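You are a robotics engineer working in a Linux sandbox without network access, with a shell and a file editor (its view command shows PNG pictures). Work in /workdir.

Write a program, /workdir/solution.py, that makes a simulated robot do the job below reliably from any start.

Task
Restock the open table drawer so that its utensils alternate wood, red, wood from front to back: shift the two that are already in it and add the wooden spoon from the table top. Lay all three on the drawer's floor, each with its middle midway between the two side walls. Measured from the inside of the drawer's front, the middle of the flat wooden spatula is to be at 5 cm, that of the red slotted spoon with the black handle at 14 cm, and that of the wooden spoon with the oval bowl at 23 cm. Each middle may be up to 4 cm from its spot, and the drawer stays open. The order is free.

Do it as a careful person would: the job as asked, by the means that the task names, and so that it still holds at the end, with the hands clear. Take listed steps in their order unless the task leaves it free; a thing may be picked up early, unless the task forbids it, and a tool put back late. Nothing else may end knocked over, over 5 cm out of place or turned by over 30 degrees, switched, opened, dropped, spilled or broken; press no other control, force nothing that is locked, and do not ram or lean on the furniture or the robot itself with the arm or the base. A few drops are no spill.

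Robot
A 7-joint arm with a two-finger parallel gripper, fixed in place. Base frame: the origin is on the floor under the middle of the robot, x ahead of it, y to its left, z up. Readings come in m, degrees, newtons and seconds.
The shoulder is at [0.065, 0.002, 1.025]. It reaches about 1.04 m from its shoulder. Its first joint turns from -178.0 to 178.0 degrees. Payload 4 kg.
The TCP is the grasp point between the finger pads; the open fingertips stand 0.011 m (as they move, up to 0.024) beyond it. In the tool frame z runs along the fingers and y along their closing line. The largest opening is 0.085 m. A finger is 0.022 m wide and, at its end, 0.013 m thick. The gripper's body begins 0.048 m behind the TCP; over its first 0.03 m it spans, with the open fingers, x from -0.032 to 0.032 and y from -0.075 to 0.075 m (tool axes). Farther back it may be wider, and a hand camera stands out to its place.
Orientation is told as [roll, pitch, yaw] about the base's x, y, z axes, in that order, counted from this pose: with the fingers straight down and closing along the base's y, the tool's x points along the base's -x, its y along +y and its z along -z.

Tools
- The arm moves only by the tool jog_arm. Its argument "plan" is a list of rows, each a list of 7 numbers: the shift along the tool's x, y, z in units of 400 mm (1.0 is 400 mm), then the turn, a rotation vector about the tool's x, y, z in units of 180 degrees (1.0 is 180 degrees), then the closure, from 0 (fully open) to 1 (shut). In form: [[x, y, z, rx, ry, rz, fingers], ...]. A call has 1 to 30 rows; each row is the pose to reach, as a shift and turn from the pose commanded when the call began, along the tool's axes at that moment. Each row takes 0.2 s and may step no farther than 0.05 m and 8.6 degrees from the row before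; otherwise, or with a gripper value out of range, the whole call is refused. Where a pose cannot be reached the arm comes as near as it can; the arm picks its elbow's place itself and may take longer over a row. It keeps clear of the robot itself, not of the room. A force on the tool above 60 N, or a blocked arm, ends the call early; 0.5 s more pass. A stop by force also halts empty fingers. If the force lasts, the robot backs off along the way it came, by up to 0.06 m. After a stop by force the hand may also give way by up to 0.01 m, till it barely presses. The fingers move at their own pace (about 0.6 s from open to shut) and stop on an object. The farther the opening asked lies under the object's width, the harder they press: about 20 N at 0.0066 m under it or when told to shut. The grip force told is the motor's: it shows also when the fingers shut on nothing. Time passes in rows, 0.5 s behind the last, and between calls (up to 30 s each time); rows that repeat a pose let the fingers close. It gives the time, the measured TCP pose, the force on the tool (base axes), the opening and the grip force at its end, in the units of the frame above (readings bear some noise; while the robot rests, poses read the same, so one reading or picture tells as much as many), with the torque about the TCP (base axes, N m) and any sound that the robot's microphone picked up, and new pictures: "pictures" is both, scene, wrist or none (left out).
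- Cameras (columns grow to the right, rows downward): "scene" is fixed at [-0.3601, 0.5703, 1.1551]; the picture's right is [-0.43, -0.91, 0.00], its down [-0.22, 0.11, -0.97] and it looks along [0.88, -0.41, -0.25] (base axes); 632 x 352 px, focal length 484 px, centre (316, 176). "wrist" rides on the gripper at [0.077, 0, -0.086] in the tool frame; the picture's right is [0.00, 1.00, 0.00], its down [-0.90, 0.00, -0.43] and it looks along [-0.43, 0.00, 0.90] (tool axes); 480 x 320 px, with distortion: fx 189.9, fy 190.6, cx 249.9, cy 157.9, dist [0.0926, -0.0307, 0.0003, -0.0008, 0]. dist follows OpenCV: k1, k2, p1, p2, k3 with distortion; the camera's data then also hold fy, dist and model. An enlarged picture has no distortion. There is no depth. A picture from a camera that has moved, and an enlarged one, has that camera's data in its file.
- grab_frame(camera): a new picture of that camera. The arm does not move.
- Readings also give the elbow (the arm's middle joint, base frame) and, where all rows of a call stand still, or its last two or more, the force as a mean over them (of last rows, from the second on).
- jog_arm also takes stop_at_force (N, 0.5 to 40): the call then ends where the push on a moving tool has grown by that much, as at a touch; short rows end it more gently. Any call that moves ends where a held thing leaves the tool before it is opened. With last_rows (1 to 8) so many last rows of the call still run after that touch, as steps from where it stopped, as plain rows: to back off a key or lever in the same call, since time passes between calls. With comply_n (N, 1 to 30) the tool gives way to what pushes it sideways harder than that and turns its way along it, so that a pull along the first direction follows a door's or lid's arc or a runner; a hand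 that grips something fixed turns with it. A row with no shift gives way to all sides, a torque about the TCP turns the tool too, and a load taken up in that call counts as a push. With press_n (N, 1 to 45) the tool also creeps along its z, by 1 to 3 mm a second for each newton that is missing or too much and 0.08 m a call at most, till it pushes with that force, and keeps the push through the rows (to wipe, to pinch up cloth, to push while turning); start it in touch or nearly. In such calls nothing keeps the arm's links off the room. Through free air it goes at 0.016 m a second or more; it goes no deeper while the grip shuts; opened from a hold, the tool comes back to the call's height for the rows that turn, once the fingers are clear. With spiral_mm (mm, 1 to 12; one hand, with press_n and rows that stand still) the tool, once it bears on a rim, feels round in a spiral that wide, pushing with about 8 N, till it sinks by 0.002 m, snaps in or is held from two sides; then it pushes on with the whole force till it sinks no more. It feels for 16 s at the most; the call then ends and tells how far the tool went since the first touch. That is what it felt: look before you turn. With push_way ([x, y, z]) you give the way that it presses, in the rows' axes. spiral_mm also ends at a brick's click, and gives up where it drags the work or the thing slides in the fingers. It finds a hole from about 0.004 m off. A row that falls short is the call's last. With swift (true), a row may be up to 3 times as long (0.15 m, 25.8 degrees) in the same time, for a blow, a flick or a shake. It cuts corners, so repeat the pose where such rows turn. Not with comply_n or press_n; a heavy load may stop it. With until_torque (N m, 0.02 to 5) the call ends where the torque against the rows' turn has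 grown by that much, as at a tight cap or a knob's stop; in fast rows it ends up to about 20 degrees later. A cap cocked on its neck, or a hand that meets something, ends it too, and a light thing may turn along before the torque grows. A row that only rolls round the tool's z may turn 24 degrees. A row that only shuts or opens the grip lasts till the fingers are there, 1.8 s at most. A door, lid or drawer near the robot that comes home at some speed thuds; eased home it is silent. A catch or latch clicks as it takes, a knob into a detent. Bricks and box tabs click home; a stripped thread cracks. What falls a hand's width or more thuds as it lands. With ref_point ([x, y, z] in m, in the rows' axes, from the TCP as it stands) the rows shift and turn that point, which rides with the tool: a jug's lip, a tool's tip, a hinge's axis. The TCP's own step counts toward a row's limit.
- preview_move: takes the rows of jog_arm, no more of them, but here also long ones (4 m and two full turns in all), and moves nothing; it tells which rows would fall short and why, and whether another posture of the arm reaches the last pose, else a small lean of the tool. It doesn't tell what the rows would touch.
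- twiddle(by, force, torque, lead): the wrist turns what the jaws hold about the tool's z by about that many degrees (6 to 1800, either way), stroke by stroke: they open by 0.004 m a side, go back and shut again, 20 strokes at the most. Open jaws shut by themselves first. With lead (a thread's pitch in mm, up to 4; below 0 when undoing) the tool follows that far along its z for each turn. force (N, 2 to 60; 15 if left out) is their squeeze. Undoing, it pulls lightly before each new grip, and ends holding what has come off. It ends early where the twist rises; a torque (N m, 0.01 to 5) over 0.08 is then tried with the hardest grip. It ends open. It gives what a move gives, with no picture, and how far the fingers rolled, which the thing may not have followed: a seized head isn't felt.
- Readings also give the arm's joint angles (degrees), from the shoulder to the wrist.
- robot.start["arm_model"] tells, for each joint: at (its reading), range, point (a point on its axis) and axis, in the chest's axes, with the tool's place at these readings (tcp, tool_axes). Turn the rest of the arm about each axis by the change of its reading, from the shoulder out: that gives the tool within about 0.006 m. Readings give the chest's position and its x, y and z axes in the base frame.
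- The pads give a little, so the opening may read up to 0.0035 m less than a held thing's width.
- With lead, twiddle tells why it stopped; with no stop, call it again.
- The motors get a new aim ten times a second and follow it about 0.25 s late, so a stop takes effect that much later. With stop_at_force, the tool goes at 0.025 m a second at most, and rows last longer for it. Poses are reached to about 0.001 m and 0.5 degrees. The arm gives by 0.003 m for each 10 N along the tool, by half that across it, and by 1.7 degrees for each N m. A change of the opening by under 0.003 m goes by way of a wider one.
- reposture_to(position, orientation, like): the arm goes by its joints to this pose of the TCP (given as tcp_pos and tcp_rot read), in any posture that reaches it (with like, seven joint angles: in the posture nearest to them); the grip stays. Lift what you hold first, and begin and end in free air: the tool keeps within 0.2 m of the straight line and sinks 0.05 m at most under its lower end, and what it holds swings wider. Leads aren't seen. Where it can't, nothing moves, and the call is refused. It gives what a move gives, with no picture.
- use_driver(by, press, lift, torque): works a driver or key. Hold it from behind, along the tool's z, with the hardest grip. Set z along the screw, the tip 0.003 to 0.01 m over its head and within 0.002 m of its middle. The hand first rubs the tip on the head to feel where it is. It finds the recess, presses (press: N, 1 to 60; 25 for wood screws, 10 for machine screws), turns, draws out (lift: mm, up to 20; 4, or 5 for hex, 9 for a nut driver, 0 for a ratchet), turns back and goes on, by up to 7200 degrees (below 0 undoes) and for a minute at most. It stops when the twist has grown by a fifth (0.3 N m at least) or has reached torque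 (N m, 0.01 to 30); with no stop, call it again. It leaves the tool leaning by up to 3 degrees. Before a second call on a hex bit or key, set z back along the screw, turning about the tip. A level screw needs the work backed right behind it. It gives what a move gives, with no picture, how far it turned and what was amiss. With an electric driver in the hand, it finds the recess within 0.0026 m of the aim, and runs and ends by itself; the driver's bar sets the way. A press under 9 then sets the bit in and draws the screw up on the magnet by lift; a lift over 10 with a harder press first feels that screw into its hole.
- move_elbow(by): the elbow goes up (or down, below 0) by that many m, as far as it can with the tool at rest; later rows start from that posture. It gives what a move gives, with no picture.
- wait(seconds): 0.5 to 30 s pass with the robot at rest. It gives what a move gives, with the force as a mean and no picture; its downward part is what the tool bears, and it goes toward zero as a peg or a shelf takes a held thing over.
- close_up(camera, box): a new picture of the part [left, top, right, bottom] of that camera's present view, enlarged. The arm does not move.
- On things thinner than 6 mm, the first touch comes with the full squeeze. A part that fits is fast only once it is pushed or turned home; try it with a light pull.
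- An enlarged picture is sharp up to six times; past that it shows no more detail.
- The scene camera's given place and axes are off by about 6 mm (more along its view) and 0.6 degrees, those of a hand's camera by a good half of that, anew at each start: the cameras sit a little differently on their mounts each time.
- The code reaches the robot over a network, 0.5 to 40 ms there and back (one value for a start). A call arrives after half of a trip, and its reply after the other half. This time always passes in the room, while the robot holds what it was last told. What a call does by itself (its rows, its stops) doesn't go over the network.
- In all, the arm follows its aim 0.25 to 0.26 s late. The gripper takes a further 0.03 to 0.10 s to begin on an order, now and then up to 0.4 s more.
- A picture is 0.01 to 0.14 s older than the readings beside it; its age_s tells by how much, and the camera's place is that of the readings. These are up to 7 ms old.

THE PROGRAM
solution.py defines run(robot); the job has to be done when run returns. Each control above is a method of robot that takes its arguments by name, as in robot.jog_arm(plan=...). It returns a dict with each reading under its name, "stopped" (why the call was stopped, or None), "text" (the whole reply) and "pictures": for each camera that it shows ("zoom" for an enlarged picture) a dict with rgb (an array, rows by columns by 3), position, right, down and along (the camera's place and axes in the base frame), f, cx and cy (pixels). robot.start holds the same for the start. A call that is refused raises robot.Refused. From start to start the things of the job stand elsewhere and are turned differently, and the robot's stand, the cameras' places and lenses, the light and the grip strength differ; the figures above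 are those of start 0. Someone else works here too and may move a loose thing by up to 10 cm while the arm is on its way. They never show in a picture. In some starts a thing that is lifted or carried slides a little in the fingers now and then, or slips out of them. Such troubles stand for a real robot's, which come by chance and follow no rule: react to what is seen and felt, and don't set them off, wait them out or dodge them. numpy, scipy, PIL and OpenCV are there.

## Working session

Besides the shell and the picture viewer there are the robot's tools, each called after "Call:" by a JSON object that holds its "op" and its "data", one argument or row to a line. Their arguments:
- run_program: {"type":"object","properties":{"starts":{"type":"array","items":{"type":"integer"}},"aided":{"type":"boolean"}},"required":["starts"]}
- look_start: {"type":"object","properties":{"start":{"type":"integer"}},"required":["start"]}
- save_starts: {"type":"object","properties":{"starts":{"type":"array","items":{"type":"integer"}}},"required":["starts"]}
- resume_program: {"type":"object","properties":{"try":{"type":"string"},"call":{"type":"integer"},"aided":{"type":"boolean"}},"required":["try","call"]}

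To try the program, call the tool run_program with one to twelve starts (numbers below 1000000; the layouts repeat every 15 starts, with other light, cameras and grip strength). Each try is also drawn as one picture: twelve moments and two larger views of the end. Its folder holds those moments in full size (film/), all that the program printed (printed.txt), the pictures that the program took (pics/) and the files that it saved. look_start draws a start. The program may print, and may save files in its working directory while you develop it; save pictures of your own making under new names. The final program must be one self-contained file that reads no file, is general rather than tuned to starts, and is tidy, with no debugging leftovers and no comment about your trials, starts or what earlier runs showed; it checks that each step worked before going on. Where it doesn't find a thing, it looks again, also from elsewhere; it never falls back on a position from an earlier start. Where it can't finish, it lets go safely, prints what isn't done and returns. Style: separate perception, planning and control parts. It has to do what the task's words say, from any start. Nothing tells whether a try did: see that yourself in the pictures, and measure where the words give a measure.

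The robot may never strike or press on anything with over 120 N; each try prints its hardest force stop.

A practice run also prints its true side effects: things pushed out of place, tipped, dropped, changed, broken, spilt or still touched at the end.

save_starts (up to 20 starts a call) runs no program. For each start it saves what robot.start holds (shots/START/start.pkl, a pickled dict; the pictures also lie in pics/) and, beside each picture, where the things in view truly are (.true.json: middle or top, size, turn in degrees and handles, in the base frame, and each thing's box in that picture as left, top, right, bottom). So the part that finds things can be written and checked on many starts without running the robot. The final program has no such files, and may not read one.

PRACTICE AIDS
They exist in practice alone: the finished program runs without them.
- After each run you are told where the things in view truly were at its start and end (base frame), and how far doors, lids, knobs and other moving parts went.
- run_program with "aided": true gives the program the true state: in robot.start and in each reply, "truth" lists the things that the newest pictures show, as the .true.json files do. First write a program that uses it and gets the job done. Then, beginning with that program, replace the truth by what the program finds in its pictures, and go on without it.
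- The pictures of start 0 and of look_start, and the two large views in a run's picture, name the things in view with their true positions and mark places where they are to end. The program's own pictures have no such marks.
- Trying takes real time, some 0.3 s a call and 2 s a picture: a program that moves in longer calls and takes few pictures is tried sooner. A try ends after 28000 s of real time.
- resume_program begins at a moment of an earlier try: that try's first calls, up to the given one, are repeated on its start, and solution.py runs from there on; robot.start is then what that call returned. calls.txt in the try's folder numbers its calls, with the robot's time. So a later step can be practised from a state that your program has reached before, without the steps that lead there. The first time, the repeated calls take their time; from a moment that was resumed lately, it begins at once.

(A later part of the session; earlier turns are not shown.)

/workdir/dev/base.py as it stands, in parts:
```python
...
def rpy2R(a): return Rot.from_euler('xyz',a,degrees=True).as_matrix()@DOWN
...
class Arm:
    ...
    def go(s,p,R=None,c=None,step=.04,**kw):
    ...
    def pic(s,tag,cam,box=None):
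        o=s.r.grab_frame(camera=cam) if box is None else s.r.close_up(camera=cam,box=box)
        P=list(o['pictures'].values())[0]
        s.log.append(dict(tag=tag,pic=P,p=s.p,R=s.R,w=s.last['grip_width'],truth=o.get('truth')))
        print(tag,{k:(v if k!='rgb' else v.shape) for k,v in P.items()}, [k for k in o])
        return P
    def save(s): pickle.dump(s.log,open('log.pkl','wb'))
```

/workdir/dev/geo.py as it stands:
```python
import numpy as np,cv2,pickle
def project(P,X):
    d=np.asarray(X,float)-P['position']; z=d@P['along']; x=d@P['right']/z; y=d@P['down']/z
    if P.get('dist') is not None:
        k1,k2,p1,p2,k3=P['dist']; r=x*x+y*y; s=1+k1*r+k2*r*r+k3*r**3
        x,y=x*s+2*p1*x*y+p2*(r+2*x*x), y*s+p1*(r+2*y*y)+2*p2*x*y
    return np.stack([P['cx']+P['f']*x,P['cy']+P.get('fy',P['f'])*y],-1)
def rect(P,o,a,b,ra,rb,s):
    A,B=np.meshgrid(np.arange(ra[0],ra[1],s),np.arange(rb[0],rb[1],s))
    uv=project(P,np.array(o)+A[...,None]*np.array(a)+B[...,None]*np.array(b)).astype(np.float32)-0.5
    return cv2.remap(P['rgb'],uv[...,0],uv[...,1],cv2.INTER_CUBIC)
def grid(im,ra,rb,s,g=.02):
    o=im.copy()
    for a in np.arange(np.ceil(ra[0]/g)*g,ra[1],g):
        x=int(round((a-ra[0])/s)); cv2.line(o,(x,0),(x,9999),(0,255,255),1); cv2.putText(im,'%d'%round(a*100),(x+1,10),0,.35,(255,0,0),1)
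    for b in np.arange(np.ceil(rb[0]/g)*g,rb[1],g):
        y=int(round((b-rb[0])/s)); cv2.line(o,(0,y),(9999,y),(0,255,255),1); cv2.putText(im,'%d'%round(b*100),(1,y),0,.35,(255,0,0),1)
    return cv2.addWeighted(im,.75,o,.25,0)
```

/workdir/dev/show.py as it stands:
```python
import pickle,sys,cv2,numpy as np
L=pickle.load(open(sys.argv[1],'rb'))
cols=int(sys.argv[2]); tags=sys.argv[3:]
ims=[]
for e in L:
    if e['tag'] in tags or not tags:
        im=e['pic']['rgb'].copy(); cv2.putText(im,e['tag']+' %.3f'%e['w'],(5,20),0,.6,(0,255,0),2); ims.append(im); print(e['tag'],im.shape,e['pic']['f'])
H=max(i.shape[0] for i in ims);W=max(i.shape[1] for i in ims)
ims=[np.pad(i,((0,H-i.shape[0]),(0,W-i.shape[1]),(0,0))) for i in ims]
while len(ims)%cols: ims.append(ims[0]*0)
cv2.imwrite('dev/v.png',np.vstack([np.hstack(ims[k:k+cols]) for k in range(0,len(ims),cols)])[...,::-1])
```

View /workdir/dev/v.png

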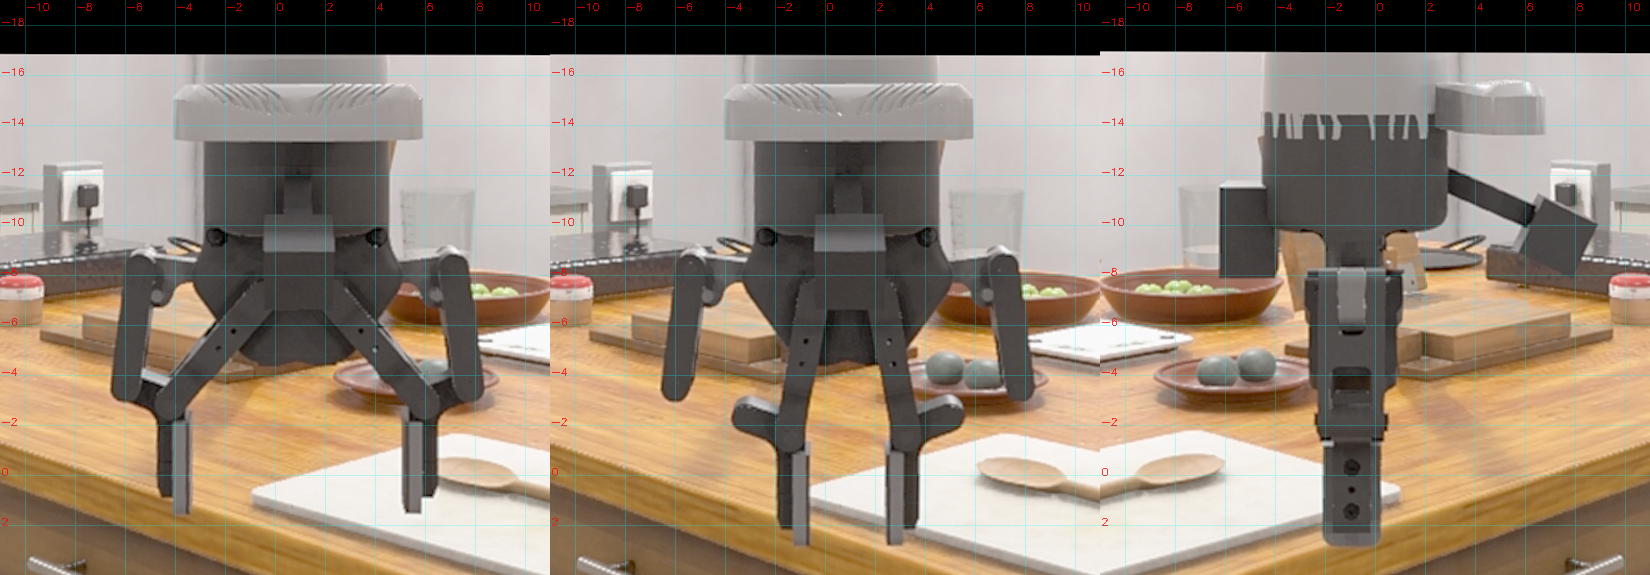

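```bash
cd /workdir; cat dev/base.py > solution.py; cat >> solution.py <<'E'
def proj(P,X):
    d=np.array(X)-P['position']; z=d@P['along']
    return P['cx']+P['f']*(d@P['right'])/z, P['cy']+P['f']*(d@P['down'])/z
def run(robot):
    a=Arm(robot)
    def zoom(tag,X,z):
        P=a.pic('w','wrist'); u,v=proj(P,X); w=240/z;h=160/z
        u=np.clip(u,w,480-w); v=np.clip(v,h,320-h)
        a.pic(tag,'wrist',[u-w,v-h,u+w,v+h])
    a.go([.33,.435,1.08],rpy2R([0,0,0]),0.)
    a.go([.22,.435,.95],rpy2R([0,-20,0]),0.)
    a.pic('A','wrist',[0,0,480,320])
    a.go([.33,.435,1.0],rpy2R([0,0,0]),0.)
    a.pic('B','wrist',[0,0,480,320])
    a.go([.50,.435,1.0],rpy2R([0,0,0]),0.)
    a.pic('C','wrist',[0,0,480,320])
    a.go([.42,.435,.95],rpy2R([0,15,0]),0.)
    for k,y in enumerate([.34,.435,.53]): zoom('sp%d'%k,[.395,y,.76],3)
    zoom('sp',[.395,.435,.76],1.9)
    a.go([.46,.435,.95],rpy2R([0,0,0]),0.)
    zoom('sl',[.54,.416,.76],1.9)
    # touch the floor, rim, table
    def touch(tag,p,d,R=rpy2R([0,0,0]),c=1.):
        a.go(p,R,c); a.go(p,R,c); r=a.go(np.array(p)+d,R,step=.005,stop_at_force=3); print('TOUCH',tag,r['tcp_pos'],r['contact_force'],r['stopped']); a.go(p,R)
    R9=rpy2R([0,0,0])
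    a.go([.45,.435,.95],R9,1.)
    touch('floor',[.45,.435,.80],[0,0,-.04])
    a.go([.45,.435,.95],R9,1.)
    touch('tableedge',[.50,.435,.895],[0.08,0,0])
    a.go([.45,.435,.96],R9,1.)
    touch('tabletop',[.60,.435,.95],[0,0,-.05])
    a.go([.62,.30,1.02],R9,0.)
    a.go([.68,.173,1.02],R9,0.)
    zoom('ws',[.724,.173,.92],1.3)
    a.go([.45,.30,1.0],R9,1.)
    touch('siderim',[.45,.435-.233,.91],[0,0,-.07])
    a.go([.45,.30,1.0],R9,1.)
    a.go([.30,.435,1.0],R9,1.)
    touch('frontrim',[.24,.435,.92],[0,0,-.07])
    a.go([.30,.435,1.0],R9,0.)
    a.save()
E
```

```text
(no output)
```

Call:
{"op": "run_program", "data": {
  "starts": [12]
}}

```text
start 12: the program ran to its end; ended at 47 s after 50 calls; force stops 0; side effects: none; picture: runs/003_start12/film.png
truly, at the start (base frame, m): wooden spatula middle [0.395, 0.435, 0.759], turned -90.0 degrees; spoon drawer top [0.463, 0.435, 0.754], turned -90.0 degrees; slotted spoon middle [0.54, 0.416, 0.765], turned -91.0 degrees; wooden spoon middle [0.724, 0.173, 0.919], turned -90.0 degrees
truly, at the end (base frame, m): wooden spatula middle [0.395, 0.435, 0.759], turned -90.0 degrees; spoon drawer top [0.463, 0.435, 0.754], turned -90.0 degrees; slotted spoon middle [0.54, 0.416, 0.765], turned -91.0 degrees; wooden spoon middle [0.724, 0.173, 0.919], turned -90.0 degrees; second table drawer middle [0.404, 0.435, 0.782], slid to 0.33 (shut 0.0, open 0.33)
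truly, parts that move: second table drawer slides from 0 (shut) to 330 (open) mm: 330 at the start, 330 to 330 on the way, 330 at the end; third table drawer slides from 0 (shut) to 330 (open) mm: 0 at the start, 0 to 0 on the way, 0 at the end
e: 21.0 | joint angles: [61.1, 29.2, -9.4, 92.7, 5.4, 58.5, 107.8] | elbow: [0.1633, 0.1764, 1.3918] | joints allow a turn about the tool's z of: [340.0, -120.0] | chest position: [0.0, 0.0, 1.0248] | chest axes: [[1.0, 0.0, 0.0], [0.0, 1.0, 0.0], [0.0, 0.0, 1.0]]
go [0.24  0.435 0.92 ] -> time_s: 42.3 | tcp_pos: [0.2406, 0.435, 0.9205] | tcp_rot: [0.2, 0.0, 0.0] | contact_force: [0.8, -0.3, 1.2] | wrist_torque: [-0.03, 0.01, 0.04] | grip_width: 0.0001 | grip_force: 20.8 | joint angles: [61.0, 29.2, -9.4, 92.5, 5.3, 58.6, 108.0] | elbow: [0.1634, 0.1745, 1.3923] | joints allow a turn about the tool's z of: [340.0, -120.0] | chest position: [0.0, 0.0, 1.0248] | chest axes: [[1.0, 0.0, 0.0], [0.0, 1.0, 0.0], [0.0, 0.0, 1.0]]
go [0.24  0.435 0.85 ] -> time_s: 44.8 | tcp_pos: [0.2404, 0.4347, 0.883] | tcp_rot: [0.1, 0.0, 0.0] | contact_force: [-0.2, -1.1, 0.9] | wrist_torque: [-0.01, 0.0, 0.02] | grip_width: 0.0001 | grip_force: 20.5 | joint angles: [60.9, 32.2, -9.6, 95.5, 6.3, 52.8, 107.2] | elbow: [0.172, 0.1912, 1.3828] | joints allow a turn about the tool's z of: [340.0, -120.0] | chest position: [0.0, 0.0, 1.0248] | chest axes: [[1.0, 0.0, 0.0], [0.0, 1.0, 0.0], [0.0, 0.0, 1.0]] | stopped in row 10: the force on the tool changed by as much as was asked; the commanded pose now lies on the row's line, as far along as the tool got
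TOUCH frontrim [0.2404, 0.4347, 0.883] [-0.2, -1.1, 0.9] stopped in row 10: the force on the tool changed by as much as was asked; the commanded pose now lies on the row's line, as far along as the tool got
go [0.24  0.435 0.92 ] -> time_s: 45.6 | tcp_pos: [0.2401, 0.4356, 0.9204] | tcp_rot: [0.1, 0.0, 0.0] | contact_force: [0.2, -0.9, 0.7] | wrist_torque: [0.03, 0.03, -0.01] | grip_width: 0.0001 | grip_force: 20.0 | joint angles: [60.4, 29.4, -10.5, 92.2, 5.9, 58.8, 107.4] | elbow: [0.1686, 0.1755, 1.3917] | joints allow a turn about the tool's z of: [340.0, -120.0] | chest position: [0.0, 0.0, 1.0248] | chest axes: [[1.0, 0.0, 0.0], [0.0, 1.0, 0.0], [0.0, 0.0, 1.0]]
go [0.3   0.435 1.   ] -> time_s: 46.8 | tcp_pos: [0.3015, 0.4352, 0.9996] | tcp_rot: [-0.2, 0.4, 0.1] | contact_force: [0.2, 0.4, -0.4] | wrist_torque: [-0.02, 0.02, -0.01] | grip_width: 0.0853 | grip_force: 0.1 | joint angles: [53.9, 28.6, -11.1, 77.8, 5.2, 74.4, 115.0] | elbow: [0.1825, 0.1569, 1.3946] | joints allow a turn about the tool's z of: [340.0, -100.0] | chest position: [0.0, 0.0, 1.0248] | chest axes: [[1.0, 0.0, 0.0], [0.0, 1.0, 0.0], [0.0, 0.0, 1.0]]
```

```bash
cd /workdir; ls runs; grep TOUCH runs/003*/printed.txt; python3 dev/show.py runs/003*/log.pkl 3 A B C sp0 sp1 sp2 sp sl ws
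```

```text
002_start12
003_start12
TOUCH floor [0.4505, 0.4349, 0.7773] [-0.7, -1.3, 0.1] stopped in row 7: the force on the tool changed by as much as was asked; the commanded pose now lies on the row's line, as far along as the tool got
TOUCH tableedge [0.5372, 0.4347, 0.8946] [0.1, -1.1, -0.1] stopped in row 10: the force on the tool changed by as much as was asked; the commanded pose now lies on the row's line, as far along as the tool got
TOUCH tabletop [0.601, 0.4344, 0.9239] [0.0, -0.8, 0.6] stopped in row 8: the force on the tool changed by as much as was asked; the commanded pose now lies on the row's line, as far along as the tool got
TOUCH siderim [0.4507, 0.2019, 0.8693] [0.4, -0.8, 1.1] stopped in row 10: the force on the tool changed by as much as was asked; the commanded pose now lies on the row's line, as far along as the tool got
TOUCH frontrim [0.2404, 0.4347, 0.883] [-0.2, -1.1, 0.9] stopped in row 10: the force on the tool changed by as much as was asked; the commanded pose now lies on the row's line, as far along as the tool got
A (320, 480, 3) 199.6
B (320, 480, 3) 199.6
C (320, 480, 3) 199.6
sp0 (320, 480, 3) 577.1
sp1 (320, 480, 3) 577.1
sp2 (320, 480, 3) 578.0
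sp (320, 480, 3) 368.6
sl (320, 480, 3) 368.7
ws (320, 480, 3) 256.2
```

View /workdir/dev/v.png

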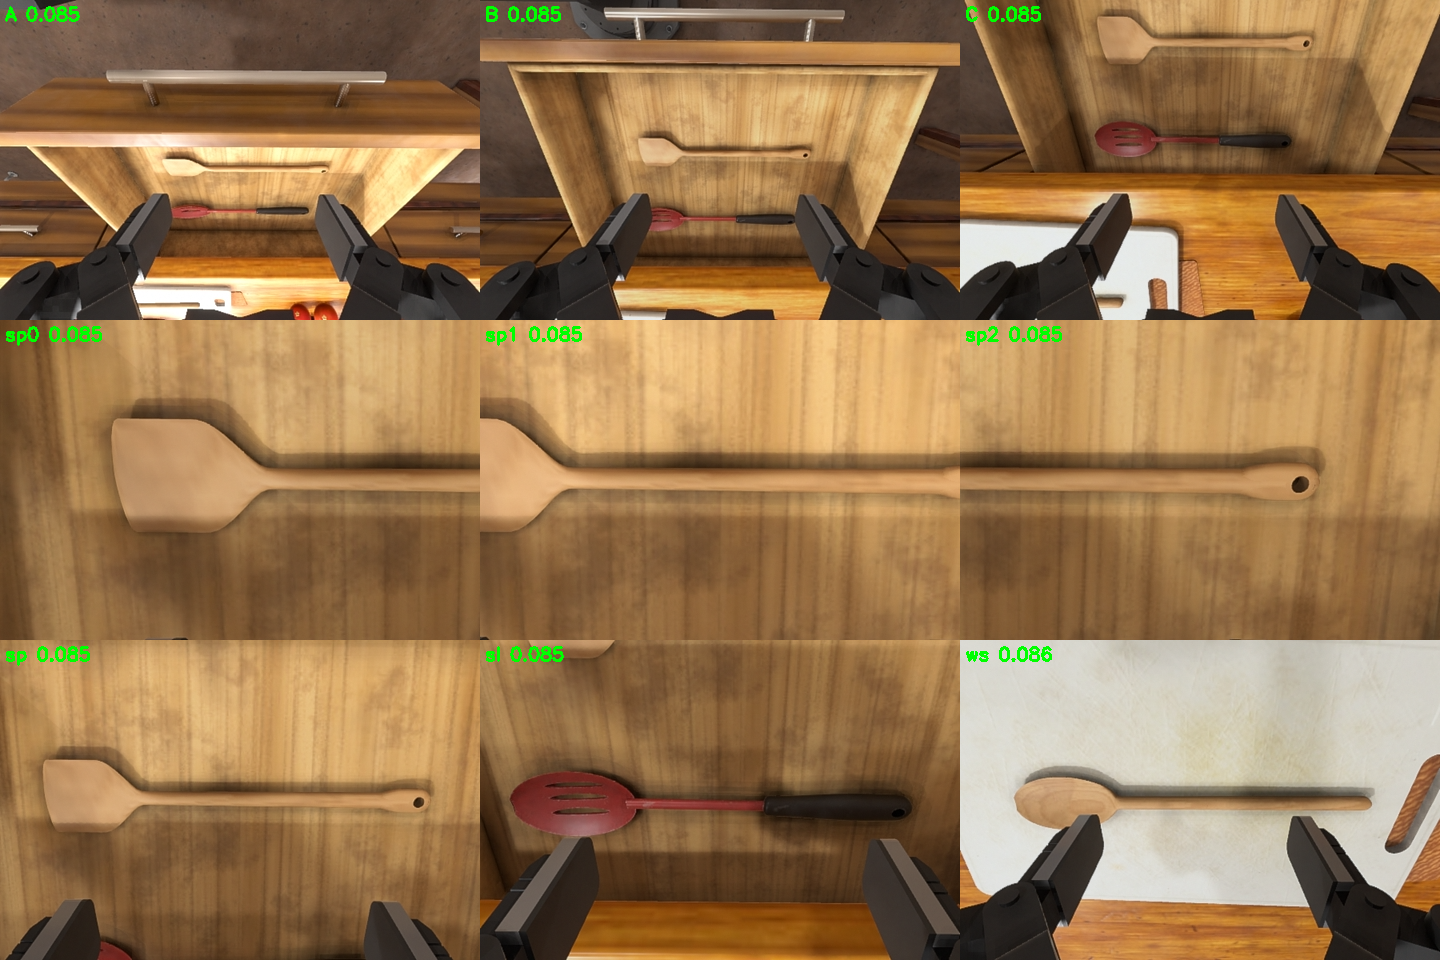

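```bash
cd /workdir; cat > dev/t2.py <<'E'
from geo import *
L={e['tag']:e for r in ['002','003'] for e in pickle.load(open(f'runs/{r}_start12/log.pkl','rb'))}
O=np.array([.263,.435,0])
def box(v0,v1,u0,u1,z0,z1):
    E=[]
    for u in(u0,u1):
        for z in (z0,z1): E.append([(v0,u,z),(v1,u,z)])
    for v in(v0,v1):
        for z in (z0,z1): E.append([(v,u0,z),(v,u1,z)])
        for u in (u0,u1): E.append([(v,u,z0),(v,u,z1)])
    return E
E=box(0,.4,-.225,.225,.754,.845)+box(-.012,.412,-.237,.237,.845,.845)+box(-.032,-.012,-.26,.26,.72,.859)+box(.285,.8,-1,1,.86,.9)+box(-.06,-.06,-.12,.12,.81,.81)
ims=[]
for t in ['A','B','v1z','sz']:
    P=L[t]['pic']; k=2 if t!='sz' else 960/632
    im=cv2.resize(P['rgb'],None,fx=k,fy=k,interpolation=cv2.INTER_CUBIC)
    for a,b in E:
        X=np.linspace(a,b,60)+O
        for q in project(P,X[(X-P['position'])@P['along']>.05])*k-.5: cv2.circle(im,tuple(np.round(q).astype(int)),0,(0,255,255),1)
    ims.append(np.pad(im,((0,640-im.shape[0]),(0,960-im.shape[1]),(0,0))))
cv2.imwrite('dev/v.png',np.vstack([np.hstack(ims[:2]),np.hstack(ims[2:])])[...,::-1])
ims=[]
for t,c in [('sp',[.395,.435,.762]),('sl',[.54,.416,.765]),('ws',[.724,.173,.92])]:
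    ra=(-.18,.18);rb=(-.045,.045);s=.00025
    y=np.radians(-91 if t=='sl' else -90); a=np.array([np.cos(y),np.sin(y),0]); b=np.array([-a[1],a[0],0])
    ims.append(grid(rect(L[t]['pic'],c,a,b,ra,rb,s),ra,rb,s,.01))
cv2.imwrite('dev/v2.png',np.vstack(ims)[...,::-1])
E
python3 dev/t2.py
```

```text
(no output)
```

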